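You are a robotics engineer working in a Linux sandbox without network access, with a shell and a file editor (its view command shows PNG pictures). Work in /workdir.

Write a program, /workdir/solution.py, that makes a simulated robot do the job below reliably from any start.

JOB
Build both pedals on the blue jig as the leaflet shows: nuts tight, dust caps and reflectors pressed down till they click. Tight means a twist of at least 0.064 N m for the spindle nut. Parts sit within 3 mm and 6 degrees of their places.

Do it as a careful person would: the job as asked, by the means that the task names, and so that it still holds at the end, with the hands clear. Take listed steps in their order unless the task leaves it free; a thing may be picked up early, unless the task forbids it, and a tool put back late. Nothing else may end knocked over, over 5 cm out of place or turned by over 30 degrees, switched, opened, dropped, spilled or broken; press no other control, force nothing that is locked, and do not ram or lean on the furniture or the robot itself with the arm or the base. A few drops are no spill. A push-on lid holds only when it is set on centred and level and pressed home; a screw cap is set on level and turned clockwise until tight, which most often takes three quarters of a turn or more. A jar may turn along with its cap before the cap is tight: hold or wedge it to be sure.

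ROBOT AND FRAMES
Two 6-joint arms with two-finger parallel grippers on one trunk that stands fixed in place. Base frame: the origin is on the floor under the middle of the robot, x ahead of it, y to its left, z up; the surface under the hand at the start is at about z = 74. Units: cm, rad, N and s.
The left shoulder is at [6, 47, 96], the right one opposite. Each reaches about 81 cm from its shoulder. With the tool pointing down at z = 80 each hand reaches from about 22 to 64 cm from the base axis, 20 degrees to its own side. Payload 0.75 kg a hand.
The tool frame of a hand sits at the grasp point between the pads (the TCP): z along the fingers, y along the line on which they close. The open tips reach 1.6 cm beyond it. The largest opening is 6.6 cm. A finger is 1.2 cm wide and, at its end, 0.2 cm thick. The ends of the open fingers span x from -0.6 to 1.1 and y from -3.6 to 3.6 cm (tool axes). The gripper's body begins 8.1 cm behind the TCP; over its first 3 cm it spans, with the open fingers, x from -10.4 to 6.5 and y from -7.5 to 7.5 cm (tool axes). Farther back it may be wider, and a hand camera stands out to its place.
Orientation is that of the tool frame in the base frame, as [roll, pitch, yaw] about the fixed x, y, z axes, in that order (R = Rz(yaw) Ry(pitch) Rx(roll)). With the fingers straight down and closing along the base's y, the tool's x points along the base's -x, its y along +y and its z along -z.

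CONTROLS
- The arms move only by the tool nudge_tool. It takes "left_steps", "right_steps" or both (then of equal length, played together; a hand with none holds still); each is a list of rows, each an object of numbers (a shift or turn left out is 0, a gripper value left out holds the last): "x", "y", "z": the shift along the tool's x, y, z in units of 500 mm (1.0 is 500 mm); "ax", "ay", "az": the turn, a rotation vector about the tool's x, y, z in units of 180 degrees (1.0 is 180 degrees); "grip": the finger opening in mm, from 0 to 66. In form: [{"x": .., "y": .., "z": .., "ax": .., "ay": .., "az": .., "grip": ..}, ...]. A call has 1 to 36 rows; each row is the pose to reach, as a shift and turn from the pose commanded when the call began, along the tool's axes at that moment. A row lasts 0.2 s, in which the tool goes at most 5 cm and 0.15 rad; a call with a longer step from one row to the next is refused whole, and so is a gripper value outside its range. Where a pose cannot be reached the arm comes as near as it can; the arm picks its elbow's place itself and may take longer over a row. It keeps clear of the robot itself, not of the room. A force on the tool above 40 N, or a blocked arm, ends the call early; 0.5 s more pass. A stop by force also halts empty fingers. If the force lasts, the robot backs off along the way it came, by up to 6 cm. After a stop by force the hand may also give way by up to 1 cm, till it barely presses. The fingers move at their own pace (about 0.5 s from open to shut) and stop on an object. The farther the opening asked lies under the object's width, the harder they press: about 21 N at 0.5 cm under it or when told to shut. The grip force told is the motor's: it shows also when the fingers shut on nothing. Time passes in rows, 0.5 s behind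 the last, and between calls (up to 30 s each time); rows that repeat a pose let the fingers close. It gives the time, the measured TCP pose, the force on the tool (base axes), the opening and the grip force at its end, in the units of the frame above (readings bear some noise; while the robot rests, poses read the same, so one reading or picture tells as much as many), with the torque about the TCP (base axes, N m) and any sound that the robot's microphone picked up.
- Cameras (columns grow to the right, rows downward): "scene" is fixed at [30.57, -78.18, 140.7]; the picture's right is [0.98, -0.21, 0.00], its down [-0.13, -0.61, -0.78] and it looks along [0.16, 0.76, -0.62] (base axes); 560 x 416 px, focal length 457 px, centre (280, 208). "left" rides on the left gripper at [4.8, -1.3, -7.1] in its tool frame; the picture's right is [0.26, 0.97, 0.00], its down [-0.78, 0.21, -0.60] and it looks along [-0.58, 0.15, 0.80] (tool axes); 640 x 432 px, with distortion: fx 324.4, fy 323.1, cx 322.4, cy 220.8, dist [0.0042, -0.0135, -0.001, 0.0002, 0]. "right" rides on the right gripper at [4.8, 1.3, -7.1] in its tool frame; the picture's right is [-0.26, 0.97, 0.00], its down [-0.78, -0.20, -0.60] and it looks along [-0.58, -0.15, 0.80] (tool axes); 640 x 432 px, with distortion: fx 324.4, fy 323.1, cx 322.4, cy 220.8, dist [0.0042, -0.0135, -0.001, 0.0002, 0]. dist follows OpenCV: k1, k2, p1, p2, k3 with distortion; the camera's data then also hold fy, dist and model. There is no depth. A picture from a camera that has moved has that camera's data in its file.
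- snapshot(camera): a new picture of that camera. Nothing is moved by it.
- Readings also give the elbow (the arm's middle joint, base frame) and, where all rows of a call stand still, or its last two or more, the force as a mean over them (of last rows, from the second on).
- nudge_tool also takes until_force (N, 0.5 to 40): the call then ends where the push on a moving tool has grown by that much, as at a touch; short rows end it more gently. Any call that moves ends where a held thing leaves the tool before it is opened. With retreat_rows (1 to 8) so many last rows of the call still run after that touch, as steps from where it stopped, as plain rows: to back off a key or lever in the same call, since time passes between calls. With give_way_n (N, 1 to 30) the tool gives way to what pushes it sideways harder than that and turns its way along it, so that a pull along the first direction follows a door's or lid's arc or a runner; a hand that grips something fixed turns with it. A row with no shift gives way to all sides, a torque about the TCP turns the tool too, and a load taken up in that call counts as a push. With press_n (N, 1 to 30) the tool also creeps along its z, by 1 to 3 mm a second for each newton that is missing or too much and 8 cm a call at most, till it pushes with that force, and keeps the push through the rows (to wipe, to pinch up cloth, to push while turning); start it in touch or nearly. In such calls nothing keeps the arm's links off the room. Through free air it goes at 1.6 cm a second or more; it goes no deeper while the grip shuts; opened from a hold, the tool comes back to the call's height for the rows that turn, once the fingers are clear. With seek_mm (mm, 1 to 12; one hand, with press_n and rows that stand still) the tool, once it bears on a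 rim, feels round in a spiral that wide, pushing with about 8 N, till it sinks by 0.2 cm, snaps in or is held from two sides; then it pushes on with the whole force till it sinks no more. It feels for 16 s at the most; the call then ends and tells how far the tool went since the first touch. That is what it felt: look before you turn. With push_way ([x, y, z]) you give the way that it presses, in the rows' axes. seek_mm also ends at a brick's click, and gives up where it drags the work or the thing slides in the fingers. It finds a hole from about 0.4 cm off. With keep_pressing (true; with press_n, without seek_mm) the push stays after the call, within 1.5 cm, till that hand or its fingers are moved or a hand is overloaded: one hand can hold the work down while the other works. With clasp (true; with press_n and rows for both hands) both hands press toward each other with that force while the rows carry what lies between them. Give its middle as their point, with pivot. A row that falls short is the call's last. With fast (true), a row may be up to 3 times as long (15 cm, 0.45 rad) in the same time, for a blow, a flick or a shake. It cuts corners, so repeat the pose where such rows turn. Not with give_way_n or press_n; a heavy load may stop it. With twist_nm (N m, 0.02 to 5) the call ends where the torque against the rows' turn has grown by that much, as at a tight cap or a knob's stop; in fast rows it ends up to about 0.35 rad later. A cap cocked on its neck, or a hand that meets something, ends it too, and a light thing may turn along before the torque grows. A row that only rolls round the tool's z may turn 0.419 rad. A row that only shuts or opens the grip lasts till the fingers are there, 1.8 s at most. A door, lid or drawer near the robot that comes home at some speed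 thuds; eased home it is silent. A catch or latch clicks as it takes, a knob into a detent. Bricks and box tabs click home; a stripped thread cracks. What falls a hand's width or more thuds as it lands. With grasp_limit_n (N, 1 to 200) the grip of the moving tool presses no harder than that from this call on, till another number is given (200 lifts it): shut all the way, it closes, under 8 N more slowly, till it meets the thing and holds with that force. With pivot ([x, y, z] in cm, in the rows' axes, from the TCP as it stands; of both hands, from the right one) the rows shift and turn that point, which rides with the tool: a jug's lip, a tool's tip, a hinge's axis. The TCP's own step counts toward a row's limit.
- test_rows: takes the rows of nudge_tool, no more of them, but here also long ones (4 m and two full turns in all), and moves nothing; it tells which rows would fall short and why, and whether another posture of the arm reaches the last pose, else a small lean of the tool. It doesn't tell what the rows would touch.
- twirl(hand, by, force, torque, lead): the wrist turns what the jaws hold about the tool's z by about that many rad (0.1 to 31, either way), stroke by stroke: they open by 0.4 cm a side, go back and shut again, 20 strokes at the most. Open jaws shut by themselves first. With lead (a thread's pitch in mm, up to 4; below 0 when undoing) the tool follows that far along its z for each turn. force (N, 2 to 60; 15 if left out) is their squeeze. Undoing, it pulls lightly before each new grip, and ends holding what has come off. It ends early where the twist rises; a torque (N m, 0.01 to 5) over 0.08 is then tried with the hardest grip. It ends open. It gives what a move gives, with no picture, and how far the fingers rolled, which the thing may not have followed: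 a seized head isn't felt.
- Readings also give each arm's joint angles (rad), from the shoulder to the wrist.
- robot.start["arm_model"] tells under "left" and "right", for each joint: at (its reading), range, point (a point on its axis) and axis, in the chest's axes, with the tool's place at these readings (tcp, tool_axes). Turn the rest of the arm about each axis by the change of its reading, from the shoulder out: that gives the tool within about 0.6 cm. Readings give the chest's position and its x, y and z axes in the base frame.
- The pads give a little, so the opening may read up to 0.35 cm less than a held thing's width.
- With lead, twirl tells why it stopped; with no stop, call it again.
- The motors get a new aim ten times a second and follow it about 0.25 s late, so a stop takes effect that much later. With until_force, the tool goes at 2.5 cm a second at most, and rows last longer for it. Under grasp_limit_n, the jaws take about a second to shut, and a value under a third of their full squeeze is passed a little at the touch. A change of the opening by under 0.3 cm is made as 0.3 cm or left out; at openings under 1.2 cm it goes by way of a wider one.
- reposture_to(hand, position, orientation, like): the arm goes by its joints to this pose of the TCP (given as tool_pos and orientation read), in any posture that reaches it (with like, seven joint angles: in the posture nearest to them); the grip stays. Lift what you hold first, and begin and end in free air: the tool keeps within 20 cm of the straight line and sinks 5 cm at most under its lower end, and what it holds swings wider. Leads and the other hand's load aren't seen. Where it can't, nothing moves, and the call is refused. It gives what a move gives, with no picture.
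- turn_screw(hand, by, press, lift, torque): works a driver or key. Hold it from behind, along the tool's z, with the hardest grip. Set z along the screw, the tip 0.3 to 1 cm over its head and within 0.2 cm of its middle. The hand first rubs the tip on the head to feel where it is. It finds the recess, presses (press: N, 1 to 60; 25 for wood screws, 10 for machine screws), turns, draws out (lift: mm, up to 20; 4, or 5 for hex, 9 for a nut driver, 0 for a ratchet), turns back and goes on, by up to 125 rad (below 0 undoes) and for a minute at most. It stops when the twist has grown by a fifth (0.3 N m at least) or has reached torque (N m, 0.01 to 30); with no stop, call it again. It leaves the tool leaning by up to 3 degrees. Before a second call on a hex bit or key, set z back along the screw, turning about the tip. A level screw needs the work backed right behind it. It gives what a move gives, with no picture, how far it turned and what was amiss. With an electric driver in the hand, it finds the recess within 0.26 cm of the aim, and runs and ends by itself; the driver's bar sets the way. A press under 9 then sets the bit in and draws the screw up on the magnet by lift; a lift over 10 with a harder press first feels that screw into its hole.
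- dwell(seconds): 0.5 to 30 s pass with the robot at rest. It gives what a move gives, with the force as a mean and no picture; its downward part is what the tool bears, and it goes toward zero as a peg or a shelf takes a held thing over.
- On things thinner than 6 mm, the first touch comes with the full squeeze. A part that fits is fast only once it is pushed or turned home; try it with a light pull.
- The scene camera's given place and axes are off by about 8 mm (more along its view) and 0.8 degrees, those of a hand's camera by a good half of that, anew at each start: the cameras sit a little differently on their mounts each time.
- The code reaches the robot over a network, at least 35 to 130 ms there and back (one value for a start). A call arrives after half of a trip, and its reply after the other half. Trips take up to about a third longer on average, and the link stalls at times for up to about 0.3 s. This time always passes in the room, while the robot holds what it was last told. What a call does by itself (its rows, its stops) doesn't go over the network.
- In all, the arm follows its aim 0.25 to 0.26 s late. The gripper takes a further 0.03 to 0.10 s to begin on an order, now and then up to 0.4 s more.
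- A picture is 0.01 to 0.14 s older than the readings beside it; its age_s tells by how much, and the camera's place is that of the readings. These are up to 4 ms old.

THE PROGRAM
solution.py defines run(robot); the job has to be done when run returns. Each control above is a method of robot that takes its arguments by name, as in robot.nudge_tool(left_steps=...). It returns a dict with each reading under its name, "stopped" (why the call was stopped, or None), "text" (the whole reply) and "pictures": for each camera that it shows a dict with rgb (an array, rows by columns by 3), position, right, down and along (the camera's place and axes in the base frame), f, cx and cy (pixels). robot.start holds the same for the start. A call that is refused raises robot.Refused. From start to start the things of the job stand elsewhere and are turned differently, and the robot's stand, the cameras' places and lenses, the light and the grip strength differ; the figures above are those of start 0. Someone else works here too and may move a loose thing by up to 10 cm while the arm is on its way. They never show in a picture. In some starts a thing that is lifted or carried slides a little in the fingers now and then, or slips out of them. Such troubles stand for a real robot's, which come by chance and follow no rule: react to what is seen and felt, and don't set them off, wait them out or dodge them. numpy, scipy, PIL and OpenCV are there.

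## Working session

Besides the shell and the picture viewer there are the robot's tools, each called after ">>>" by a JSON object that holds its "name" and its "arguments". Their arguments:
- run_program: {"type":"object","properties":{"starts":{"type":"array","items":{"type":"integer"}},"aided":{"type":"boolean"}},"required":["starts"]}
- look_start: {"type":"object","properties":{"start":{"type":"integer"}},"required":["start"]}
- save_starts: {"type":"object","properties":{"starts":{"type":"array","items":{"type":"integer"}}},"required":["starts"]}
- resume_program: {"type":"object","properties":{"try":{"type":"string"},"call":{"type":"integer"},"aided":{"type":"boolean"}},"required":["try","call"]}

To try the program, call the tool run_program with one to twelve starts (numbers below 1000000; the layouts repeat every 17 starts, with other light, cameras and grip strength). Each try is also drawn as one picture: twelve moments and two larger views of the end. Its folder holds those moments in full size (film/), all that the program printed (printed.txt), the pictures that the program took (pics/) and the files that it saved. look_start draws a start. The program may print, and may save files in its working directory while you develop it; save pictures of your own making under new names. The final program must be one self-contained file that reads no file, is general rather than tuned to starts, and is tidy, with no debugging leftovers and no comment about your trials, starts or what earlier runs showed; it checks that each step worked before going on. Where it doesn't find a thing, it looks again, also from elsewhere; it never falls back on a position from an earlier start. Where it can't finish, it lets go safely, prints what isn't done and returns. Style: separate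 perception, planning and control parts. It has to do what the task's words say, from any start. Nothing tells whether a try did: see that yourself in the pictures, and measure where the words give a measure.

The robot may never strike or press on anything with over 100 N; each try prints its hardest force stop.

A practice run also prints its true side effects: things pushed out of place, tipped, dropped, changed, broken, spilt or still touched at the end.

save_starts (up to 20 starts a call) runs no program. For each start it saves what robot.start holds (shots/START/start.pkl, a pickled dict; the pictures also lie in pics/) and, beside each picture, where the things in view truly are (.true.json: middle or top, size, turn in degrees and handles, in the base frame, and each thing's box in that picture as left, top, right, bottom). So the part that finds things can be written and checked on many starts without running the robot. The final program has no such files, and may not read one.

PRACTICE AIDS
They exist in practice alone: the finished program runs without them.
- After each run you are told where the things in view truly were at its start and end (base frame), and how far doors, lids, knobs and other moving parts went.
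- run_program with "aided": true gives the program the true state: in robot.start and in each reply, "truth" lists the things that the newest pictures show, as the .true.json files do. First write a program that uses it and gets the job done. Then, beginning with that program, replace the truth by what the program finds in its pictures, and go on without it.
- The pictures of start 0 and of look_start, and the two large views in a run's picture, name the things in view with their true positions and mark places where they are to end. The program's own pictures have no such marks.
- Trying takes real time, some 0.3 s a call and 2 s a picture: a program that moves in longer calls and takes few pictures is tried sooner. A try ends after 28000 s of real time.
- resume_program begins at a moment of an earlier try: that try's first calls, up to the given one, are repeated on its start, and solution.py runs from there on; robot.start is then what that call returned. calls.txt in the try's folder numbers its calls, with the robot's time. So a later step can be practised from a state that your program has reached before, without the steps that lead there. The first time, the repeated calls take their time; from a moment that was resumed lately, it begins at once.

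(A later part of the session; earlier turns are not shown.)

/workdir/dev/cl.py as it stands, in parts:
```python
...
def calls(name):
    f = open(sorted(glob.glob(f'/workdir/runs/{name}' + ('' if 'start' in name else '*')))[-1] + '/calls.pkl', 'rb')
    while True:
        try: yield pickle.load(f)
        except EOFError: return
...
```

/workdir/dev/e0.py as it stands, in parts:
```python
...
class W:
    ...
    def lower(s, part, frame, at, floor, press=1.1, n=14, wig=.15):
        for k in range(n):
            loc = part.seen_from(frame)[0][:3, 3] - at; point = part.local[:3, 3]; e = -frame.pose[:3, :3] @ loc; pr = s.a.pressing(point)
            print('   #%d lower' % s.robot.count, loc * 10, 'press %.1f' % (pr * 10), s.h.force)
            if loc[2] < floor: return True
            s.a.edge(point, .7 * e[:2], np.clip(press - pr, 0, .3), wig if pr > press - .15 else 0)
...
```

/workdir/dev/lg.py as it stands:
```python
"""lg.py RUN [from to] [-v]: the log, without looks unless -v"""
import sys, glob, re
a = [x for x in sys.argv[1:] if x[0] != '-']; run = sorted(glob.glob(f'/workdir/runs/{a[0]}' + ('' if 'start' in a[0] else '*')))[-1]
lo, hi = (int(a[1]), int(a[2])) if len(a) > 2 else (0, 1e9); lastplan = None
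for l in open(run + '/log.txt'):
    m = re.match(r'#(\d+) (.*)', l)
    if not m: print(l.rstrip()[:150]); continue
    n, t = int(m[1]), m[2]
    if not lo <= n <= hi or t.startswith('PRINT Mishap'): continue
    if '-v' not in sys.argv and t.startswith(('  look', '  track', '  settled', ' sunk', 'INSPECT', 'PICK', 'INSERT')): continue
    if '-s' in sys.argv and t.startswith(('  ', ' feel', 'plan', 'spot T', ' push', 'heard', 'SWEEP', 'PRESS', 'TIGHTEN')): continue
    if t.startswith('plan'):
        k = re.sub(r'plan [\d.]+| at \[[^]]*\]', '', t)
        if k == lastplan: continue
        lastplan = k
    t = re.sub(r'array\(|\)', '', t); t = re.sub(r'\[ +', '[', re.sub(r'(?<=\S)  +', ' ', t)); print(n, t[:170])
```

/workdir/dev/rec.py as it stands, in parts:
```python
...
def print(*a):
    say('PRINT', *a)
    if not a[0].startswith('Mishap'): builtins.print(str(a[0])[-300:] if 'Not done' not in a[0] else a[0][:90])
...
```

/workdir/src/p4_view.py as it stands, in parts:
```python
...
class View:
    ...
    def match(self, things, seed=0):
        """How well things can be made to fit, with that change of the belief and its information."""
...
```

View /workdir/tmp/a.png

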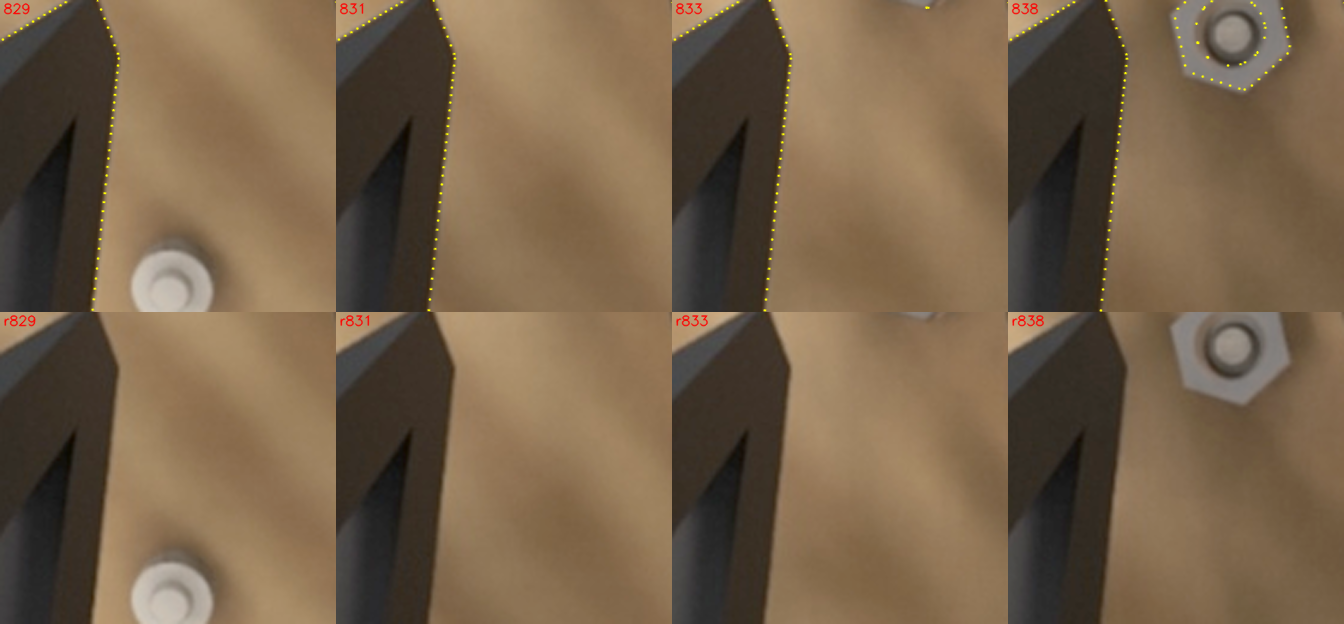

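```bash
cd /workdir; ls runs/040_start0 | head -20; ls runs/040_start0/pics | head -8; ls runs/040_start0/pics | wc -l; du -sh runs/040_start0 runs; df -h /workdir | tail -1; head -c 600 runs/040_start0/calls.txt; tail -n +60 src/p1_shape.py
```

```text
calls.pkl
calls.txt
ck
film
film.png
log.txt
pics
printed.txt
solution.py
v
000_left.json
000_left.png
000_right.json
000_right.png
000_scene.json
000_scene.png
005_left.json
005_left.png
406
96M	runs/040_start0
2.0G	runs
/dev/vda        252G  3.7G   78G   5% /
1 2.6 s nudge_tool
2 6.0 s nudge_tool
3 8.8 s nudge_tool
4 8.9 s snapshot
5 11.3 s nudge_tool
6 11.4 s snapshot
7 13.5 s nudge_tool
8 13.6 s snapshot
9 15.8 s nudge_tool
10 15.9 s snapshot
11 18.1 s nudge_tool
12 18.1 s snapshot
13 20.2 s nudge_tool
14 20.3 s snapshot
15 23.2 s nudge_tool
16 26.0 s nudge_tool
17 26.2 s snapshot
18 28.6 s nudge_tool
19 28.7 s snapshot
20 30.9 s nudge_tool
21 30.9 s snapshot
22 33.0 s nudge_tool
23 33.1 s snapshot
24 35.3 s nudge_tool
25 35.3 s snapshot
26 37.5 s nudge_tool
27 37.6 s snapshot
28 60.0 s nudge_tool
29 66.3 s nudge_tool
30 66.3 s snapshot
31 68.6 s                    owners.append(k - bool(bore and k == len(solids) - 1))
            first += len(points)
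        self.ends = np.array(ends, int).reshape(-1, 2)
        self.sides = np.array(sides).reshape(-1, 2, 3)
        self.owners = np.array(owners, int)
        self.sharp = np.sum(self.sides[:, 0] * self.sides[:, 1], axis=1) < 0.7
        self.middle = (self.points.min(0) + self.points.max(0)) / 2
        self.radius = np.linalg.norm(self.points - self.middle, axis=1).max()

    def visible_edges(self, eye):
        """The outlines and sharp edges that face the eye."""
        facing = np.einsum('ijk,ik->ij', self.sides, eye - self.points[self.ends[:, 0]]) > 0
        return np.flatnonzero((facing[:, 0] != facing[:, 1]) | (self.sharp & facing.all(1)))

    def cast(self, eye, rays):
        """Distance, solid and face where each unit ray from the eye first hits."""
        depth, solid, face = np.full(len(rays), np.inf), np.zeros(len(rays), int), np.zeros(len(rays), int)
        offsets = self.centres - eye
        along = rays @ offsets.T
        near = (np.sum(offsets ** 2, axis=1) - along ** 2 < self.radii ** 2) & (along > -self.radii)
        for k in np.flatnonzero(near.any(0)):
            which, planes = np.flatnonzero(near[:, k]), self.planes[k]
            slope = rays[which] @ planes[:, :3].T
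            slope[slope == 0] = 1e-12
            reach = -(planes[:, :3] @ eye + planes[:, 3]) / slope
            entries, exits = np.where(slope < 0, reach, -np.inf), np.where(slope > 0, reach, np.inf)
            entry = entries.max(1)
            hit = (entry < exits.min(1)) & (entry > 0) & (entry < depth[which])
            if self.bore and k == len(self.planes) - 1:
                passing = hit & (np.abs(planes[exits.argmin(1), 2]) > 0.9)
                depth[which[passing & (self.bore == 'through')]] = np.inf
                hit &= ~passing
            depth[which[hit]], solid[which[hit]], face[which[hit]] = entry[hit], k, entries.argmax(1)[hit]
        return depth, solid, face

    def distance(self, points, limit=3.0):
        """How far each point lies outside the shape: a lower bound, good up to limit."""
        result = np.full(len(points), limit)
        near = np.linalg.norm(points[:, None] - self.centres, axis=2) < self.radii + limit
        for k in np.flatnonzero(near.any(0)):
            which, planes = near[:, k], self.planes[k]
            outside = (points[which] @ planes[:, :3].T + planes[:, 3]).max(1)
            result[which] = np.minimum(result[which], outside)
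        return result

    def surface(self, spacing):
        """Points all over the solids, about a spacing apart, with all their corners."""
        steps = [np.linspace(0, 1, math.ceil(4 * radius / spacing) + 1) for radius in self.radii]
        points = np.vstack([np.array([(u, v, 1 - u - v) for u in step for v in step if u + v < 1.001]) @ solid[face]
                            for solid, step in zip(self.solids, steps) for face in ConvexHull(solid).simplices])
        return np.vstack([self.points, points[np.unique(np.round(points / spacing), axis=0, return_index=True)[1]]])


def ring_shape(height, bore, *bands, sides=24):
    """A flat ring whose faces show (radius, colour) bands from the outside in."""
    solids = [cylinder(r, (-0.003 * k, height + 0.003 * k), c, sides=sides) for k, (r, c) in enumerate(bands)]
    return Shape(solids + [cylinder(bore, (-0.012, height + 0.012), 'shiny')], bore='through')
```

```bash
cd /workdir; python dev/lg.py 040_start7 40 200 | cut -c1-165
```

```text
47   grip 0 gap 2.54 N 19.3 Fz 2.3 tz 0.04
49 plan 18.8 left REST pt [0. 0. 1.1] skew 0 way 0 az -16 lean -42 at [61. 4.5 79.1] -> az -8 lean -40 at [33.4 0.1 75.7]
49 SET_DOWN left
53 left hand out of reach, approached as far as the arm can row 1 (row 1: the arm would meet the robot's body; short by 0.3 cm and 0.0 rad
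54 MISHAP the left arm was stopped
54 == FORWARD the right pedal's cap
54 SET_DOWN left
60   grip 3.5 gap 3.55 N 0.1 Fz -0.5 tz 0.07
61 left hand out of reach, approached as far as the arm can row 1 (row 1: the arm would meet the robot's body; short by 0.7 cm and 0.0 rad
63 spot True cap free [34. -0.2 75.3] tilt 2 yaw 3 ['cap 0.78/81']
63 == BUILD the left pedal's spindle t=114 cpu=36
63 plan 0.9 left final pt [0. 0. 4.2] skew 0 way 0 az -18 lean 35 at [63.8 16.6 80.2] -> az -10 lean 35 at [53.9 7.5 80.5]
65 plan 0.9 left final pt [0. 0. 4.2] skew 0 way 0 az -17 lean 35 at [63.8 16.6 80.2] -> az -10 lean 35 at [53.9 7.5 80.5]
76   grip 0 gap 1.09 N 33.3 Fz 1.9 tz -0.01
78 plan 0.4 left final pt [0. 0. 4.2] skew 0 way 0 az -17 lean 35 at [63.7 16.7 82.1] -> az -12 lean 33 at [54.1 7.5 80.5]
84  feel [-3.8 0.76] h 2.02 up 0.00 F [-4.2 3.5 0.6]
86  feel [-2.06 -0.32] h 1.83 up 0.00 F [-3.6 2.8 4.1]
90  feel [-5.66 -0.58] h 0.86 up 0.00 F [-9.3 6.5 12. ]
93  feel [-4.91 -1.05] h 0.98 up 0.00 F [-9.9 7.6 10.7]
97  feel [-0.98 -0.46] h 0.85 up 0.00 F [-11.3 9.1 13.3]
100  feel [0.76 -0.29] h 0.73 up 0.00 F [-10.4 7.5 10.4]
103  feel [1.23 -1.4 ] h 1.27 up 0.00 F [-14.3 14. 22.3]
106  feel [-1.31 -13.83] h 2.78 up 0.00 F [-11.7 8.4 21.8]
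109  feel [6.17 4.15] h 3.00 up 0.00 F [-9. 8.2 16.1]
112  feel [1. 1.42] h 2.99 up 0.00 F [-7. 6.3 12.9]
115  feel [0.9 3.67] h 2.95 up 0.00 F [-6.5 7. 11.4]
118  feel [0.88 1.13] h 3.00 up 0.00 F [-7.1 7.4 13.7]
121  feel [-1.35 1.21] h 2.88 up 0.00 F [-6.7 7. 13.5]
124  feel [0.5 -4.99] h 3.37 up 0.00 F [-9.6 8.2 16.6]
127  feel [1.43 2.06] h 3.28 up 0.00 F [-6.9 6. 12.4]
130  feel [0.8 1.71] h 3.22 up 0.00 F [-5.2 6.8 12.6]
133  feel [0.44 0.09] h 3.24 up 0.00 F [-6.8 5.4 12.7]
136  feel [0.79 -0.03] h 3.18 up 0.00 F [-6.1 6.1 12.1]
139  feel [-0.02 2.09] h 3.21 up 0.00 F [-6. 6.1 12.6]
140 MISHAP the spindle does not go in
140 == BUILD the left pedal's spindle t=211 cpu=58
140 plan 21.7 left REST pt [0. 0. 4.2] skew 0 way 0 az -20 lean 105 at [52.7 7.9 82.3] -> az 16 lean 12 at [30.7 8.2 76.2]
140 SET_DOWN left
148   grip 2.12 gap 2.07 N 0.1 Fz -3.5 tz -0.02
150 spot False spindle lost [32. 10. 74.8] tilt 94 yaw -120 ['spind 0.56/181']
150 MISHAP the spindle did not stay where it was put
150 == BUILD the left pedal's spindle t=228 cpu=62
150 FIND spindle lost [32. 10. 74.8] tilt 94 yaw -120
152 spot True spindle free [32. 10.1 74.7] tilt 94 yaw -121 ['spind 0.59/163']
152 plan 2.4 left final pt [0. 0. 4.2] skew 0 way 0 az -119 lean -39 at [31.1 8.6 74.8] -> az -0 lean 55 at [54.2 7.5 80.3]
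154 spot True spindle free [31.7 9.8 73.1] tilt 107 yaw -117 ['spind 0.67/228']
154 plan 9.5 left final pt [0. 0. 4.2] skew 0 way 0 az -118 lean 52 at [30.7 7.9 73.7] -> az -0 lean -55 at [54.2 7.5 79.7]
170 STOP stopped in row 1 (left hand: the force on the tool passed its limit at 40 N (the readings are from after the stop; the commanded pose is now the measured on
171   grip 0 gap 2.38 N 0.1 Fz 1.4 tz -0.04
172   grip 3.0 gap 2.96 N 0.1 Fz -0.2 tz -0.01
172 MISHAP the fingers missed the spindle
173 == BUILD the left pedal's spindle t=260 cpu=67
173 plan 9.4 left final pt [0. 0. 4.2] skew 0 way 0 az -125 lean 51 at [30.6 6.9 73.7] -> az -0 lean -55 at [54.2 7.5 79.7]
175 spot True spindle free [31.9 9.2 74.1] tilt 98 yaw -112 ['spind 0.74/126']
175 plan 3.4 left final pt [0. 0. 4.2] skew 0 way 0 az -116 lean -43 at [31.2 7.7 74.2] -> az -0 lean 55 at [54.1 7.5 80.3]
189   grip 0 gap 1.09 N 32.4 Fz 3.6 tz 0.07
191 plan 1.9 left final pt [0. 0. 4.2] skew 0 way 0 az -115 lean -41 at [31.2 8.2 77.9] -> az -1 lean 53 at [52.9 7.5 80.1]
197  feel [-5.02 0.65] h 2.14 up 0.00 F [-3.4 4.2 1.6]
200  feel [2.18 0.73] h 0.60 up 0.00 F [-8.9 7.8 7.7]
```

```bash
cd /workdir; python dev/lg.py 040_start7 76 104 -v | cut -c1-150; python dev/vs.py 040_start7 4 0.5 78 80 84 86 90 97 103 106
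```

```text
76   grip 0 gap 1.09 N 33.3 Fz 1.9 tz -0.01
78   track spindle 0.71/209 ([2.72, 0.01, 3.98], [-14.59, -145.94, 4.66]
78   look left tray 0.98/166
78 plan 0.4 left final pt [0. 0. 4.2] skew 0 way 0 az -17 lean 35 at [63.7 16.7 82.1] -> az -12 lean 33 at [54.1 7.5 80.5]
78 INSERT left
80   track spindle 0.74/206 ([2.7 , 0.02, 4.01], [-14.49, -146.25, 4.76]
80   look left jig 0.95/315 tray 0.90/350 tray 0.84/205
82   track spindle 0.71/209 ([2.69, 0.02, 4.03], [-14.37, -146.46, 4.78]
82   look left jig 0.93/346 tray 0.95/300 tray 0.86/190
84   track spindle 0.72/205 ([2.68, 0.03, 4.05], [-14.26, -146.58, 4.86]
84   look left jig 0.89/385 tray 0.93/292 tray 0.85/171
84  feel [-3.8 0.76] h 2.02 up 0.00 F [-4.2 3.5 0.6]
85  sunk to 1.77 F [-3.6 2.8 4.1]
86   track spindle 0.69/214 ([3.02, 0.06, 3.76], [-12.37, -139.75, 5.78]
86   look left jig 0.79/353 tray 0.96/263 tray 0.86/181
86  feel [-2.06 -0.32] h 1.83 up 0.00 F [-3.6 2.8 4.1]
89  sunk to 0.68 F [-9.3 6.5 12. ]
90   track spindle 0.66/197 ([3.72, -0.06, 2.96], [-12.28, -125.01, 5.3 ]
90   look left jig 0.76/373 tray 0.96/267 tray 0.86/168
90  feel [-5.66 -0.58] h 0.86 up 0.00 F [-9.3 6.5 12. ]
92  sunk to 0.82 F [-9.9 7.6 10.7]
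93   track spindle 0.63/181 ([4.21, 0.03, 2.02], [-8.7 , -109.04, 7.46]
93   look left jig 0.74/348 tray 0.97/229 tray 0.80/207
93  feel [-4.91 -1.05] h 0.98 up 0.00 F [-9.9 7.6 10.7]
96  sunk to 0.64 F [-11.3 9.1 13.3]
97   track spindle 0.68/157 ([4.24, 0.07, 1.36], [-7.24, -98.17, 8.61]
97   look left jig 0.67/359 tray 0.28/105 tray 0.16/15
97  feel [-0.98 -0.46] h 0.85 up 0.00 F [-11.3 9.1 13.3]
99  sunk to 0.63 F [-10.4 7.5 10.4]
100   track spindle 0.75/114 ([4.24, 0.11, 0.94], [-6.74, -88.26, 10.13]
100   look left jig 0.94/236 tray 0.11/97 tray 0.87/103
100  feel [0.76 -0.29] h 0.73 up 0.00 F [-10.4 7.5 10.4]
102  sunk to 1.21 F [-14.3 14. 22.3]
103   track spindle 0.69/147 ([4.16, 0.11, 0.47], [-7.66, -79.58, 11.3 ]
103   look left jig 0.88/211 tray 0.82/18
103  feel [1.23 -1.4 ] h 1.27 up 0.00 F [-14.3 14. 22.3]
```

View /workdir/tmp/a.png

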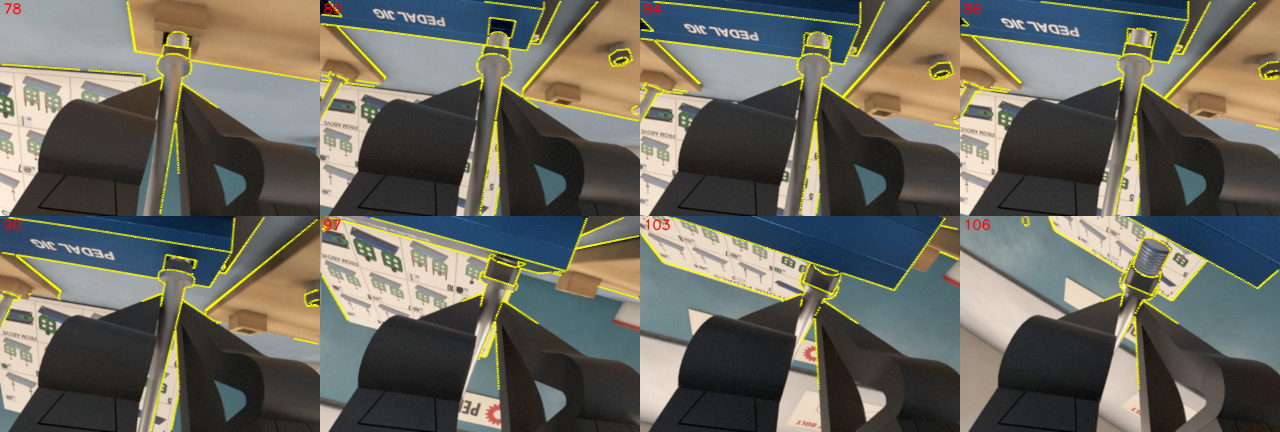

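```bash
cd /workdir; cat > dev/st.py <<'EOF'
"""st.py RUN: time / feels per step and start"""
import sys, glob, re, collections
rows = collections.OrderedDict(); runs = sorted((d for a in sys.argv[1:] for d in glob.glob(f'/workdir/runs/{a}*')), key=lambda d: (d.split('/')[-1][:3], int(d.split('start')[-1])))
for d in runs:
    clock = {int(l.split()[0]): float(l.split()[1]) for l in open(d + '/calls.txt') if l[0].isdigit()}; clock[0] = 0
    cur, n0, seen = 'explore', 0, collections.Counter()
    def add(k, t=0, f=0, m=0):
        r = rows.setdefault(k, {}).setdefault(d, [0, 0, 0]); r[0] += t; r[1] += f; r[2] += m
    for l in open(d + '/log.txt'):
        m = re.match(r'#(\d+) (.*)', l)
        if not m: continue
        n, t = int(m[1]), m[2]
        if t.startswith(('== ', 'END', 'TIGHTEN', 'PRESS', 'SWEEP')):
            add(cur, clock.get(n, 0) - clock.get(n0, 0)); n0 = n
            k = re.match(r"== (\w+) the (\w)\w+ pedal's (.*?)( t=|$)", t)
            cur = ('fwd' if k[1] == 'FORWARD' else k[3][:7] + ' ' + k[2]) if k else t.split()[0].lower()
        if t.startswith(' feel'): add(cur, f=1)
        if t.startswith('MISHAP'): add(cur, m=1)
print(' ' * 10 + ''.join('%11s' % d.split('start')[-1] for d in runs))
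for k, r in rows.items(): print('%-10s' % k + ''.join('%11s' % ('%d/%d%s' % (r[d][0], r[d][1], '!' * min(r[d][2], 3)) if d in r else '') for d in runs))
EOF
python dev/st.py 040; for s in 0 1 3 5 9; do echo "== $s"; python dev/lg.py 040_start$s | awk '/BUILD/{p=/spindle/} p' | grep feel | cut -c1-80; done
```

```text
                    0          1          3          5          7          9
explore          37/0       38/0       39/0       36/0       37/0       38/0
fwd               0/0       83/0        0/0        0/0      76/0!        0/0
spindle l        60/2       51/5       70/3       54/2  208/26!!!       69/2
spindle r        58/4       42/2       58/4       66/6       53/4       45/2
seal l           59/2       72/2       66/2       59/2       52/2       58/2
seal r           74/2       74/2       66/2       54/2       59/3       64/2
inner b l        55/2       74/2       53/2       51/2       47/2       50/2
inner b r        58/2       75/2       65/2       63/3       53/2       52/2
body l           67/4       83/5       64/2       67/5       70/3       54/2
sweep            24/0      107/0       76/0       14/0       38/0       15/0
body r           66/3       83/6       70/3       83/3       69/4       75/5
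outer b l        56/4       63/5       52/2       58/3       57/4       50/3
outer b r        71/8       56/3       55/2       56/4       53/3       56/4
washer l         56/3       50/3       62/4       58/6       48/3       49/3
washer r         67/5       73/5       43/2       50/3       64/3       41/2
nut l            51/3   204/31!!       48/3    47/0!!!      20/0!     106/5!
tighten         310/0     942/0!      598/0                            611/0
nut r        130/0!!!      68/5!      96/3!                             47/3
cap l                       56/3       57/3                          128/9!!
press                      107/0      102/0                             16/0
cap r                       69/6      85/2!                           68/3!!
reflect l                   91/4     144/10                                 
reflect r                  130/6       97/4                                 
== 0
52  feel [1.13 -1.16] h 2.47 up 0.00 F [-4.5 4.4 0.2]
57  feel [0.01 -0.06] h 0.11 up 0.00 F [0.3 -0.3 1.5]
84  feel [-0.33 2.05] h 2.54 up 0.00 F [-3.8 -2.4 0.1]
90  feel [0.89 2.76] h 1.10 up 0.00 F [-3.1 -3.2 6.8]
94  feel [0.01 2.43] h 1.10 up 0.00 F [-0.3 0.5 6.6]
101  feel [-0.36 -0.59] h 0.17 up 0.00 F [-2.8 -1.7 3.8]
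== 1
80  feel [0.63 -0.68] h 2.58 up 0.00 F [-0.3 0.1 0.6]
85  feel [0.96 -0.79] h 0.92 up 0.00 F [-1.4 2.6 3.9]
88  feel [1.22 -2.47] h 1.04 up 0.00 F [-1.7 1.2 5.2]
93  feel [0.15 0.24] h 0.54 up 0.00 F [-2. 2.4 3.9]
97  feel [0.33 -0.46] h 0.32 up 0.00 F [-2.5 1.5 4.1]
127  feel [-1.13 2.78] h 2.52 up 0.00 F [-1.7 -2.6 0.8]
130  feel [-0.43 -0.29] h 0.15 up 0.00 F [-2.2 -1. 1.5]
== 3
54  feel [0.11 -2.51] h 2.64 up 0.00 F [1.1 0.3 0.7]
57  feel [1.11 -3.88] h 2.00 up 0.00 F [-1.9 1.6 6.8]
65  feel [-1.28 1.55] h 0.00 up 0.00 F [-3. 2. 2.4]
94  feel [-0.29 2.74] h 2.59 up 0.00 F [-0.4 -0.6 0.2]
99  feel [0.76 1.39] h 1.06 up 0.00 F [-3.8 -3. 4.4]
103  feel [0.86 1.55] h 1.03 up 0.00 F [-2.1 -1.9 6.7]
109  feel [-0.32 -0.22] h 0.14 up 0.00 F [-0.9 -0.1 1.8]
== 5
48  feel [-0.29 -1.09] h 2.31 up 0.00 F [-1.1 0.8 1.4]
52  feel [-0.57 -0.41] h 0.16 up 0.00 F [-0.9 -1.4 1.4]
82  feel [-1.1 3.04] h 2.45 up 0.00 F [0. 0.1 1.5]
88  feel [-2.87 0.72] h 0.83 up 0.00 F [-2.2 -1.5 5.2]
91  feel [-0.87 2.7 ] h 1.17 up 0.00 F [-3.7 -1.6 7.2]
94  feel [5.04 1.76] h 1.98 up 0.00 F [-2.6 -2.6 9.7]
100  feel [0.71 -1.66] h 1.09 up 0.00 F [-2.6 -0.8 5.5]
106  feel [-1.23 -0.49] h 0.10 up 0.00 F [0.3 1.4 1.4]
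== 9
54  feel [-1.47 -1.74] h 2.32 up 0.00 F [-0.3 -0.2 0.5]
62  feel [-0.29 0.51] h 0.05 up 0.00 F [-1.7 0.3 0.5]
89  feel [0.47 2.22] h 2.59 up 0.00 F [-4.1 -3.2 0.5]
94  feel [-0.12 -0.36] h 0.02 up 0.00 F [-1.3 -0.9 0.3]
```

```bash
cd /workdir; python dev/lg.py 040_start1 660 900 | grep -v "^[0-9]*  *grip\|twist 0.000" | cut -c1-140 | head -70
```

```text
661 == BUILD the left pedal's nut t=971 cpu=206
661 plan 1.1 left final pt [0. 0. 0.3] skew 0 way 0 az -42 lean -26 at [60.4 21.9 77.6] -> az -60 lean -26 at [54.1 8.7 88.8]
664 plan 1.1 left final pt [0. 0. 0.3] skew 0 way 0 az -43 lean -33 at [60.3 22. 77.5] -> az -60 lean -33 at [54. 8.8 88.8]
671 MISHAP the nut is no longer there
672 == BUILD the left pedal's nut t=991 cpu=210
672 FIND nut lost [61. 21.5 76.6] tilt 1 yaw 47
672 MISHAP neither hand gets there
674 spot True nut free [60.9 21.4 76.5] tilt 17 yaw 46 ['nut 0.66/42']
674 plan 2.6 left final pt [0. 0. 0.3] skew 0 way 0 az -78 lean -21 at [60.8 22.1 77.5] -> az -60 lean -33 at [54. 8.8 88.8]
676 spot True nut free [61. 21.5 76.5] tilt 16 yaw 47 ['nut 0.72/49']
688 plan 0.3 left final pt [0. 0. 0.3] skew 0 way 0 az -80 lean -22 at [60.9 22.1 80.3] -> az -59 lean -33 at [54. 8.8 88.8]
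694  feel [-1.2 0.05] h 13.09 up 0.01 F [-3.9 2.2 0.2]
697  feel [-1.57 -0.77] h 12.50 up 0.01 F [-5. 2.7 4.1]
700  feel [-0.02 -0.94] h 12.98 up 0.17 F [4.3 -2.7 -1.6]
703  feel [0.57 -1.52] h 12.56 up 0.01 F [1.2 -0.9 3.7]
705  feel [-0.11 -0.1 ] h 13.01 up 0.17 F [1.8 -1.2 -2. ]
710  feel [0.48 0.41] h 12.24 up 0.01 F [1. 0.4 3.8]
712  feel [-0.69 0.82] h 12.92 up 0.20 F [0.8 0.3 -0.2]
715  feel [-0.16 -0.58] h 12.69 up 0.01 F [-3.1 2.1 5.3]
718  feel [-0.34 0.11] h 12.97 up 0.17 F [-0.2 -0.6 -2.9]
722  feel [1.18 0.2 ] h 12.61 up 0.01 F [1.9 -1. 4.8]
724  feel [-0.42 -0.71] h 12.90 up 0.16 F [3.4 -2.9 -1.3]
729  feel [-0.88 0.43] h 12.34 up 0.01 F [-2. 1.3 5.4]
731  feel [0.76 -0.85] h 13.31 up 0.13 F [4.1 -3.1 -2.2]
734  feel [0.96 0.41] h 12.45 up 0.03 F [-3. 2.5 6.1]
736  feel [-0.57 0.09] h 12.89 up 0.21 F [2.1 -1.4 -2.9]
741  feel [-0.45 0.44] h 12.33 up 0.01 F [-2.8 1.4 7.2]
744  feel [-1.34 0.38] h 12.79 up 0.21 F [-0.5 -0.1 -2.9]
747  feel [-0.18 -0.78] h 12.55 up 0.02 F [1. 1. 4.7]
750  feel [0.21 -0.18] h 13.07 up 0.12 F [5.3 -3.2 -1.8]
755  feel [-0.33 0.47] h 12.30 up 0.02 F [-0.8 0.1 4.9]
758  feel [-1.3 0.27] h 12.79 up 0.17 F [0.4 -1. -2.1]
761  feel [-0.8 -1.22] h 12.55 up 0.01 F [0.6 -0.1 3.7]
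764  feel [-2.05 0.69] h 12.79 up 0.12 F [-2.7 1.7 0. ]
769  feel [-0.19 0.34] h 12.28 up 0.01 F [1.3 0.7 4.5]
771  feel [-0.15 -0.38] h 12.98 up 0.09 F [2.1 -1.2 -2.3]
776  feel [-0.23 0.37] h 12.30 up 0.01 F [-0.1 0.1 5.8]
778  feel [0.4 -0.17] h 12.75 up 0.11 F [0.2 -1. -3.3]
782  feel [1.34 0.09] h 12.51 up 0.02 F [0.5 0.4 4.8]
784  feel [0.24 0.15] h 12.78 up 0.11 F [1. -0.8 -2.1]
790  feel [-0.39 0.5 ] h 12.28 up 0.01 F [0. 0.8 6. ]
792  feel [-0.84 0.52] h 12.70 up 0.18 F [0.3 -0.4 -2.2]
796 TIGHTEN left
804  stroke lost from 0 n 1
812  stroke lost from 0 n 2
822  stroke free from 21 n 3
829  stroke free from 0 n 4
837  stroke free from 0 n 5
840   twist 0.020 gap 1.32 Fz -0.2 z 88.99
841   twist -0.010 gap 1.32 Fz 0.3 z 88.95
842   twist 0.010 gap 1.25 Fz -0.6 z 88.97
844   twist 0.030 gap 1.25 Fz 1.5 z 89.13
844  stroke free from 0 n 6
847   twist -0.005 gap 1.34 Fz 0.8 z 89.01
848   twist -0.015 gap 1.34 Fz -0.1 z 88.99
849   twist 0.015 gap 1.34 Fz 0.1 z 89.01
850   twist -0.025 gap 1.32 Fz 1.0 z 89.08
851   twist -0.025 gap 1.34 Fz 0.7 z 89.17
851  stroke free from 0 n 7
854   twist -0.040 gap 1.39 Fz 0.4 z 89.06
855   twist -0.040 gap 1.39 Fz -0.6 z 89.02
856   twist -0.020 gap 1.39 Fz 0.0 z 89.07
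857   twist -0.030 gap 1.39 Fz 0.5 z 89.13
858   twist 0.020 gap 1.39 Fz 0.7 z 89.23
858  stroke lost from 0 n 8
862   twist -0.015 gap 1.39 Fz 2.1 z 89.02
863   twist -0.005 gap 1.39 Fz -0.5 z 88.99
864   twist -0.025 gap 1.39 Fz -1.2 z 89.03
865   twist -0.005 gap 1.39 Fz -0.1 z 89.09
866   twist 0.005 gap 1.39 Fz 1.7 z 89.20
```

```bash
cd /workdir; cat > dev/tg.py <<'EOF'
"""tg.py RUN: strokes, compact: start angle, grip gap, end twist, end gap, result"""
import sys, glob, re
for d in sorted(glob.glob(f'/workdir/runs/{sys.argv[1]}*')):
    out, tw, g = [], [], None
    for l in open(d + '/log.txt'):
        m = re.match(r'#(\d+) +(.*)', l)
        if not m: continue
        t = m[2].split()
        if t[0] == 'TIGHTEN': out.append('\n%s #%s %s:' % (d[-7:], m[1], t[1]))
        if t[0] == 'twist': tw.append((float(t[1]), float(t[3]), float(t[7])))
        if t[0] == 'stroke':
            full = t[1] != 'free' or max(x[0] for x in tw) > 0.04
            out.append(('\n   #%s %s from %s z%.2f ' % (m[1], t[1], t[3], tw[0][2]) + ' '.join('%d/%d' % (x[0] * 1000, x[1] * 100) for x in tw) + '\n  ') if full else '.' if len(tw) < 3 else ',')
            tw = []
    print(re.sub(r'\n  \n', '\n', ''.join(out)))
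EOF
python dev/tg.py 040
```

```text
_start0 #595 left:....................................
   #824 tight from 0 z89.07 40/132 38/132 52/132 110/134
  

_start1 #796 left:
   #804 lost from 0 z89.05 0/137 0/137
   #812 lost from 0 z89.01 0/142 0/142 0/142 0/142 0/142
  ,,,,,
   #858 lost from 0 z89.06 -40/139 -40/139 -20/139 -30/139 20/139
   #866 lost from 0 z89.02 -15/139 -5/139 -25/139 -5/139 5/139
  ,,,,,,,,
   #948 lost from 0 z88.80 -30/139 10/139 -10/139 -20/139 30/139
   #956 lost from 0 z88.70 -20/139 -10/139 -80/139 -30/139 -20/139
  ,,
   #986 lost from 0 z88.66 -60/139 10/139 -70/139 -30/139 -20/139
   #998 lost from 0 z88.66 0/139 -10/139 -20/139 -10/139 -10/139
  ,,,,,,,,,,,,,,,,
   #1171 tight from 0 z88.51 -30/132 0/132 -20/122 46/122 72/122 110/122
_start1 #1225 right:
   #1236 lost from 0 z89.18 0/139 0/139
   #1246 lost from 0 z89.23 0/142 0/142 0/142 0/142 0/142
  ,,,
   #1283 lost from 0 z89.32 -20/139 -70/139 10/139 -50/139 -10/139
   #1292 lost from 0 z89.31 -90/139 0/139 -60/139 -20/139 -40/139
  ,,
   #1316 lost from 0 z89.27 -70/139 -40/139 -10/139 -10/139 0/139
   #1326 lost from 0 z89.19 -50/139 -10/139 -20/139 0/139 20/139
  ,,,,
   #1376 lost from 0 z89.11 -20/139 -50/139 -20/139 -20/139 10/139
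   #1384 lost from 0 z89.28 -10/139 -20/139 -10/139 20/139 10/139
  ,,,
   #1417 lost from 0 z89.20 -35/139 -15/139 -45/139 15/139 35/139
   #1429 lost from 0 z88.91 -50/139 10/139 -90/139 -30/139 -10/139
  ,,,,
   #1474 lost from 0 z89.03 -20/139 0/139 -40/139 20/139 -30/139
_start1 #1476 right:....
   #1502 lost from 0 z88.90 0/139 0/139
   #1511 lost from 0 z88.80 -50/139 0/139 -70/139 -10/139 10/139
  ,,,,
   #1560 lost from 0 z88.65 -110/139 -10/139 -20/139 0/139 20/139
   #1568 lost from 0 z88.83 -60/139 -20/139 -70/139 -50/139 -30/139
  ,,,,
   #1615 tight from 0 z88.71 0/134 -10/134 -60/132 10/132 84/132
  

_start3 #567 left:.................................,,,
   #751 tight from 0 z89.18 -15/132 57/132 89/132
_start3 #805 right:.................................,,,
   #997 tight from 0 z88.07 30/132 54/132 70/132 72/132 88/135
  



_start9 #541 left:................................
   #712 lost from 0 z88.71 -20/141 30/141
   #720 lost from 0 z88.84 -20/138 30/138 -10/138 -20/138 0/138
  ,,
   #757 tight from 0 z88.88 -60/123 0/123 -20/123 -10/123 56/123 84/123
_start9 #792 right:...................................
   #1016 tight from 0 z89.52 -80/123 88/123
  
```

```bash
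cd /workdir; for s in 0 1 3 9; do echo "== $s"; python dev/lg.py 040_start$s | awk '/BUILD/{p=/nut/} p' | grep feel | cut -c1-80 | tail -6; done; python dev/vs.py 040_start1 4 1.6 r694:220,100,210,190 r697 r700 r710 r712 r790 r792 r795
```

```text
== 0
587  feel [1.38 -2.12] h 13.61 up 0.02 F [-0.4 0.6 2.6]
589  feel [0.18 -1.19] h 12.49 up -0.01 F [-0.2 1.3 3.6]
591  feel [0.05 -1.04] h 12.52 up 0.36 F [2.6 -3.6 -2.6]
== 1
792  feel [-0.84 0.52] h 12.70 up 0.18 F [0.3 -0.4 -2.2]
1212  feel [-0.23 2.24] h 13.27 up 0.00 F [-3.1 -2.4 0.5]
1214  feel [-0.67 2.12] h 12.62 up 0.00 F [-4.7 -3.3 5.8]
1216  feel [0.84 0.12] h 13.05 up 0.09 F [-0.2 0.1 -3. ]
1219  feel [0.52 -0.4 ] h 12.45 up 0.02 F [0.9 1.5 5.6]
1221  feel [0.77 0. ] h 12.42 up 0.43 F [0.4 -0.5 -4.5]
== 3
557  feel [0.62 -0.93] h 13.33 up 0.00 F [0.9 -0.4 2.3]
559  feel [-0.18 0.2 ] h 12.46 up 0.01 F [0.3 0. 4.1]
563  feel [0.49 -1.13] h 12.28 up 0.56 F [2.6 -4.4 -4.1]
795  feel [-0.67 1.64] h 13.17 up 0.01 F [0.5 1.7 1.4]
797  feel [0.37 -0.87] h 12.50 up 0.03 F [-2.6 -1.8 3.9]
801  feel [0.1 -0.26] h 12.35 up 0.70 F [5.1 3.8 -3.3]
== 9
530  feel [1.12 -1.39] h 13.33 up 0.06 F [1.5 -1.7 -1.8]
534  feel [0.06 -0.18] h 12.49 up 0.01 F [-1.2 0.8 4.6]
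537  feel [-0.76 1.53] h 12.67 up 0.17 F [3.1 -4.1 -4.6]
784  feel [1.41 -1.05] h 12.98 up 0.02 F [0. -0.4 -0.1]
786  feel [-0.13 -0.36] h 12.61 up 0.01 F [-1.5 -2. 3.7]
788  feel [-0.05 0.64] h 12.48 up 0.53 F [0.4 0.2 -4.2][ WARN:0@0.112] global loadsave.cpp:275 findDecoder imread_('/workdir/runs/040_start1/v/795.jpg'): can't open/read file: check file path/integrity
Traceback (most recent call last):
  File "/workdir/dev/vs.py", line 8, in <module>
    im = cv2.imread(f"{run}/v/{n.lstrip('r')}.jpg"); im = ((im / 255.) ** .72 * 255).astype(np.uint8); x, y, w, h = crop or (0, 0, 640, 432)
                                                            ~~~^~~~~~
TypeError: unsupported operand type(s) for /: 'NoneType' and 'float'
```

View /workdir/tmp/a.png

```text
The path /workdir/tmp/a.png does not exist. Please provide a valid path.
```

```bash
cd /workdir; python dev/vs.py 040_start1 4 1.6 694:220,100,210,190 697 700 710 r712 712 790 792
```

```text
(no output)
```

View /workdir/tmp/a.png

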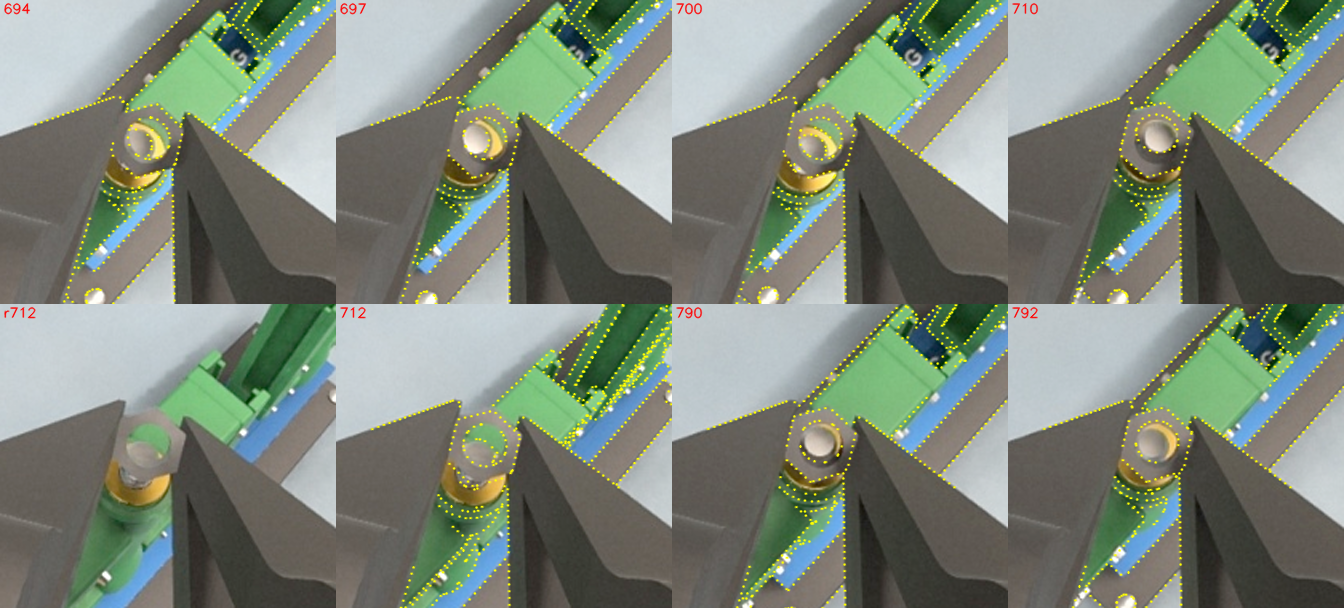

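```bash
cd /workdir; python dev/lg.py 040_start9 1018 1130 | grep -v "^[0-9]*  *grip" | cut -c1-150;  python dev/lg.py 040_start3 1050 1075 | cut -c1-150; python dev/lg.py 040_start9 1108 1130 -v | grep "look\|track"| cut -c1-150
```

```text
1018 == BUILD the left pedal's cap t=1486 cpu=254
1018 plan 6.4 left final pt [0. 0. 1.1] skew 0 way 0 az -61 lean 41 at [49.8 11.8 76.4] -> az -40 lean 26 at [53.6 8. 88.6]
1021 spot False cap lost [50.2 11.4 75.3] tilt 20 yaw 5 ['cap 0.44/67']
1021 MISHAP the cap is no longer there
1021 == BUILD the left pedal's cap t=1497 cpu=259
1021 FIND cap lost [50.2 11.4 75.3] tilt 20 yaw 5
1023 spot True cap free [50.1 11.4 75.3] tilt 20 yaw 9 ['cap 0.78/36']
1023 plan 7.0 left final pt [0. 0. 1.1] skew 0 way 0 az -56 lean 41 at [49.8 11.8 76.4] -> az -40 lean 26 at [53.6 8. 88.6]
1025 spot False cap lost [50.1 11.5 75.3] tilt 20 yaw 9 ['cap 0.45/62']
1025 MISHAP the cap is no longer there
1025 == BUILD the left pedal's cap t=1516 cpu=266
1025 FIND cap lost [50.1 11.5 75.3] tilt 20 yaw 9
1027 spot True cap free [50.1 11.5 75.3] tilt 20 yaw 11 ['cap 0.80/38']
1027 plan 7.0 left final pt [0. 0. 1.1] skew 0 way 0 az -60 lean -38 at [49.8 12.2 76.1] -> az -10 lean -26 at [53.2 8. 88.3]
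1030 spot True cap free [50.2 11.4 75.3] tilt 20 yaw 4 ['cap 0.67/61']
1030 plan 6.6 left final pt [0. 0. 1.1] skew 0 way 0 az -62 lean 41 at [49.8 11.8 76.4] -> az -40 lean 26 at [53.6 8. 88.6]
1046 plan 3.4 left final pt [0. 0. 1.1] skew 0 way 0 az -62 lean 42 at [49.6 11.7 78.9] -> az -22 lean 30 at [53.7 7.9 88.3]
1052  feel [1.26 -1.95] h 13.28 up -0.01 F [0.6 -0.3 1.2]
1055  feel [0.18 -1.09] h 11.66 up 0.02 F [0.6 -0.5 8.8]
1058  feel [-1.61 0.21] h 11.63 up 0.00 F [-1.8 1.4 5.3]
1061  feel [-1.39 0.77] h 11.65 up 0.00 F [-1.5 1.4 5.4]
1064  feel [-1.05 -0.09] h 11.66 up 0.00 F [-0.8 0.4 5. ]
1067  feel [-1.12 0.59] h 11.66 up -0.00 F [-4.1 3.4 5.8]
1070  feel [0.34 -1.32] h 11.67 up 0.01 F [-0.7 -0.4 4.1]
1073  feel [-0.23 -1.49] h 11.66 up 0.01 F [1.1 -0.9 6.5]
1076  feel [-0.36 0.12] h 11.66 up 0.01 F [-2.2 3.3 4.5]
1080 PRESS left
1086  push 3 True [-0.44 -0.63 0.75] F [-0.7 -0.8 5.6] gap 0.0
1087  push 16.0 True [-0.04 -0.7 0.54] F [-2.4 0.6 7.9] gap 0.0
1088 heard snap
1088  push 24.0 True [-1.03 0.23 -0.33] F [-2.3 1.6 5.6] gap 0.0
1089 == BUILD the right pedal's cap t=1631 cpu=299
1089 plan 0.7 right final pt [0. 0. 1.1] skew 0 way 0 az 10 lean -33 at [41.5 2.2 75.8] -> az 20 lean -33 at [53.3 -5.9 88.3]
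1093 spot True cap free [42.1 2.2 75. ] tilt 0 yaw 5 ['cap 0.93/58']
1093 plan 0.7 right final pt [0. 0. 1.1] skew 0 way 0 az 16 lean -33 at [41.5 2.1 75.8] -> az 20 lean -33 at [53.3 -5.9 88.3]
1105 plan 0.4 right final pt [0. 0. 1.1] skew 0 way 0 az 16 lean -35 at [42. 2. 78.4] -> az 19 lean -36 at [53.4 -5.8 88.2]
1111  feel [0.83 1.72] h 13.26 up 0.00 F [-2.1 -1. 1.3]
1115  feel [2.39 1.22] h 11.75 up 0.00 F [2.8 0.8 7.2]
1118  feel [0.8 0.18] h 11.79 up 0.00 F [0.2 -0.6 4.8]
1124 MISHAP the cap is not in its place
1124 == BUILD the right pedal's cap t=1690 cpu=319
1124 FIND cap lost [53.9 -5.7 87.6] tilt 0 yaw 10
1126 spot True cap free [49.8 -0.2 75. ] tilt 0 yaw 1 ['cap 0.60/18']
1126 plan 1.8 right final pt [0. 0. 1.1] skew 0 way 0 az 1 lean -33 at [49.2 -0.2 75.8] -> az 20 lean -33 at [53.2 -5.8 88.3]
1128 spot False cap lost [49.8 -0.2 75. ] tilt 0 yaw 1 ['cap 0.18/23']
1128 MISHAP the cap is no longer there
1128 END t=1699 cpu=323
1129 PRINT Not done: the right pedal's cap, the left pedal's reflector, the left pedal's reflector, the right pedal's reflector, the right pedal's ref
1051 spot True cap free [40.8 -6.3 75. ] tilt 0 yaw -2 ['cap 0.94/65']
1051 plan 0.5 right final pt [0. 0. 1.1] skew 0 way 0 az 107 lean -33 at [41. -7. 75.8] -> az 60 lean -33 at [53.8 -10.9 88.3]
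1059 MISHAP the cap is no longer there
1060 == BUILD the right pedal's cap t=1647 cpu=272
1060 FIND cap lost [40.8 -6.4 75. ] tilt 0 yaw -3
1062 spot True cap free [40.9 -6.4 75. ] tilt 0 yaw 1 ['cap 0.93/38']
1062 plan 0.5 right final pt [0. 0. 1.1] skew 0 way 0 az -9 lean -33 at [40.2 -6.3 75.8] -> az 60 lean -33 at [53.8 -10.9 88.3]
1065 spot True cap free [40.8 -6.4 75. ] tilt 0 yaw -0 ['cap 0.95/55']
1065 plan 0.5 right final pt [0. 0. 1.1] skew 0 way 0 az 109 lean -33 at [41. -7. 75.8] -> az 60 lean -33 at [53.8 -10.9 88.3]
1109   track cap 0.32/100 ([-0.41, -0.02, 1.79], [-173.73, -18.6 , -41.73]
1109   look right jig 0.72/989 tray 0.85/37 tray 0.96/78
1111   track cap 0.30/92 ([-0.41, -0.02, 1.79], [-173.73, -18.6 , -41.73]
1111   track body 0.01/85 body built [53.9 -5.7 82.2] tilt 0 yaw 20
1111   look right jig 0.89/807 tray 0.81/37 tray 0.96/78
1115   track cap 0.27/96 ([-0.41, -0.02, 1.79], [-173.74, -18.59, -41.73]
1115   track body 0.03/227 body built [53.9 -5.7 82.2] tilt 0 yaw 20
1115   look right jig 0.87/677 tray 0.77/38 tray 0.96/74
1118   track cap 0.26/99 ([-0.41, -0.02, 1.79], [-173.74, -18.6 , -41.73]
1118   track body 0.01/221 body built [53.9 -5.7 82.2] tilt 0 yaw 20
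1118   look right jig 0.86/689 tray 0.75/36 tray 0.96/76
1122   track body 0.34/149 body built [53.9 -5.7 82.2] tilt 0 yaw 20
1122   look right jig 0.81/948 tray 0.91/49 tray 0.97/89
1124   track body 0.02/268 body built [53.9 -5.7 82.2] tilt 0 yaw 20
1124   look right jig 0.79/851 tray 0.92/65 tray 0.96/97
1126   look right jig 0.36/1202 tray 0.93/56 tray 0.98/150
1128   look right jig 0.56/1048 tray 0.90/49
```

```bash
cd /workdir; grep -n "body" runs/040_start9/log.txt | awk -F'#' '{print $2}' | awk '$1>780' | grep -v "track body 0.[6-9]" | cut -c1-110 | head -12; python dev/vs.py 040_start9 4 0.52 1021 1025 1109 1122; cp tmp/a.png tmp/b.png;  python dev/vs.py 040_start3 4 0.52 1051 1053 1055 1059; python - <<'EOF'
import cv2, numpy as np
a,b=cv2.imread('/workdir/tmp/b.png'),cv2.imread('/workdir/tmp/a.png'); cv2.imwrite('/workdir/tmp/a.png', np.vstack([a,b]))
EOF
```

```text
914   track body 0.14/237 body built [53.9 -5.7 82.2] tilt 0 yaw 20
937   track body 0.14/255 body built [53.9 -5.7 82.2] tilt 0 yaw 20
963   track body 0.17/259 body built [53.9 -5.7 82.2] tilt 0 yaw 20
990   track body 0.19/254 body built [53.9 -5.7 82.2] tilt 0 yaw 20
1052   track body 0.58/145 body built [53.8  7.8 82.1] tilt 0 yaw -0
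1107   track body 0.02/146 body built [53.9 -5.7 82.2] tilt 0 yaw 20
1111   track body 0.01/85 body built [53.9 -5.7 82.2] tilt 0 yaw 20
1115   track body 0.03/227 body built [53.9 -5.7 82.2] tilt 0 yaw 20
1118   track body 0.01/221 body built [53.9 -5.7 82.2] tilt 0 yaw 20
1122   track body 0.34/149 body built [53.9 -5.7 82.2] tilt 0 yaw 20
1124   track body 0.02/268 body built [53.9 -5.7 82.2] tilt 0 yaw 20[ WARN:0@0.032] global loadsave.cpp:275 findDecoder imread_('/workdir/runs/040_start3/v/1053.jpg'): can't open/read file: check file path/integrity
Traceback (most recent call last):
  File "/workdir/dev/vs.py", line 8, in <module>
    im = cv2.imread(f"{run}/v/{n.lstrip('r')}.jpg"); im = ((im / 255.) ** .72 * 255).astype(np.uint8); x, y, w, h = crop or (0, 0, 640, 432)
                                                            ~~~^~~~~~
TypeError: unsupported operand type(s) for /: 'NoneType' and 'float'
[ WARN:0@0.016] global loadsave.cpp:275 findDecoder imread_('/workdir/tmp/a.png'): can't open/read file: check file path/integrity
Traceback (most recent call last):
  File "<stdin>", line 2, in <module>
ValueError: all the input arrays must have same number of dimensions, but the array at index 0 has 3 dimension(s) and the array at index 1 has 2 dimension(s)
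```

View /workdir/tmp/a.png

```text
The path /workdir/tmp/a.png does not exist. Please provide a valid path.
```

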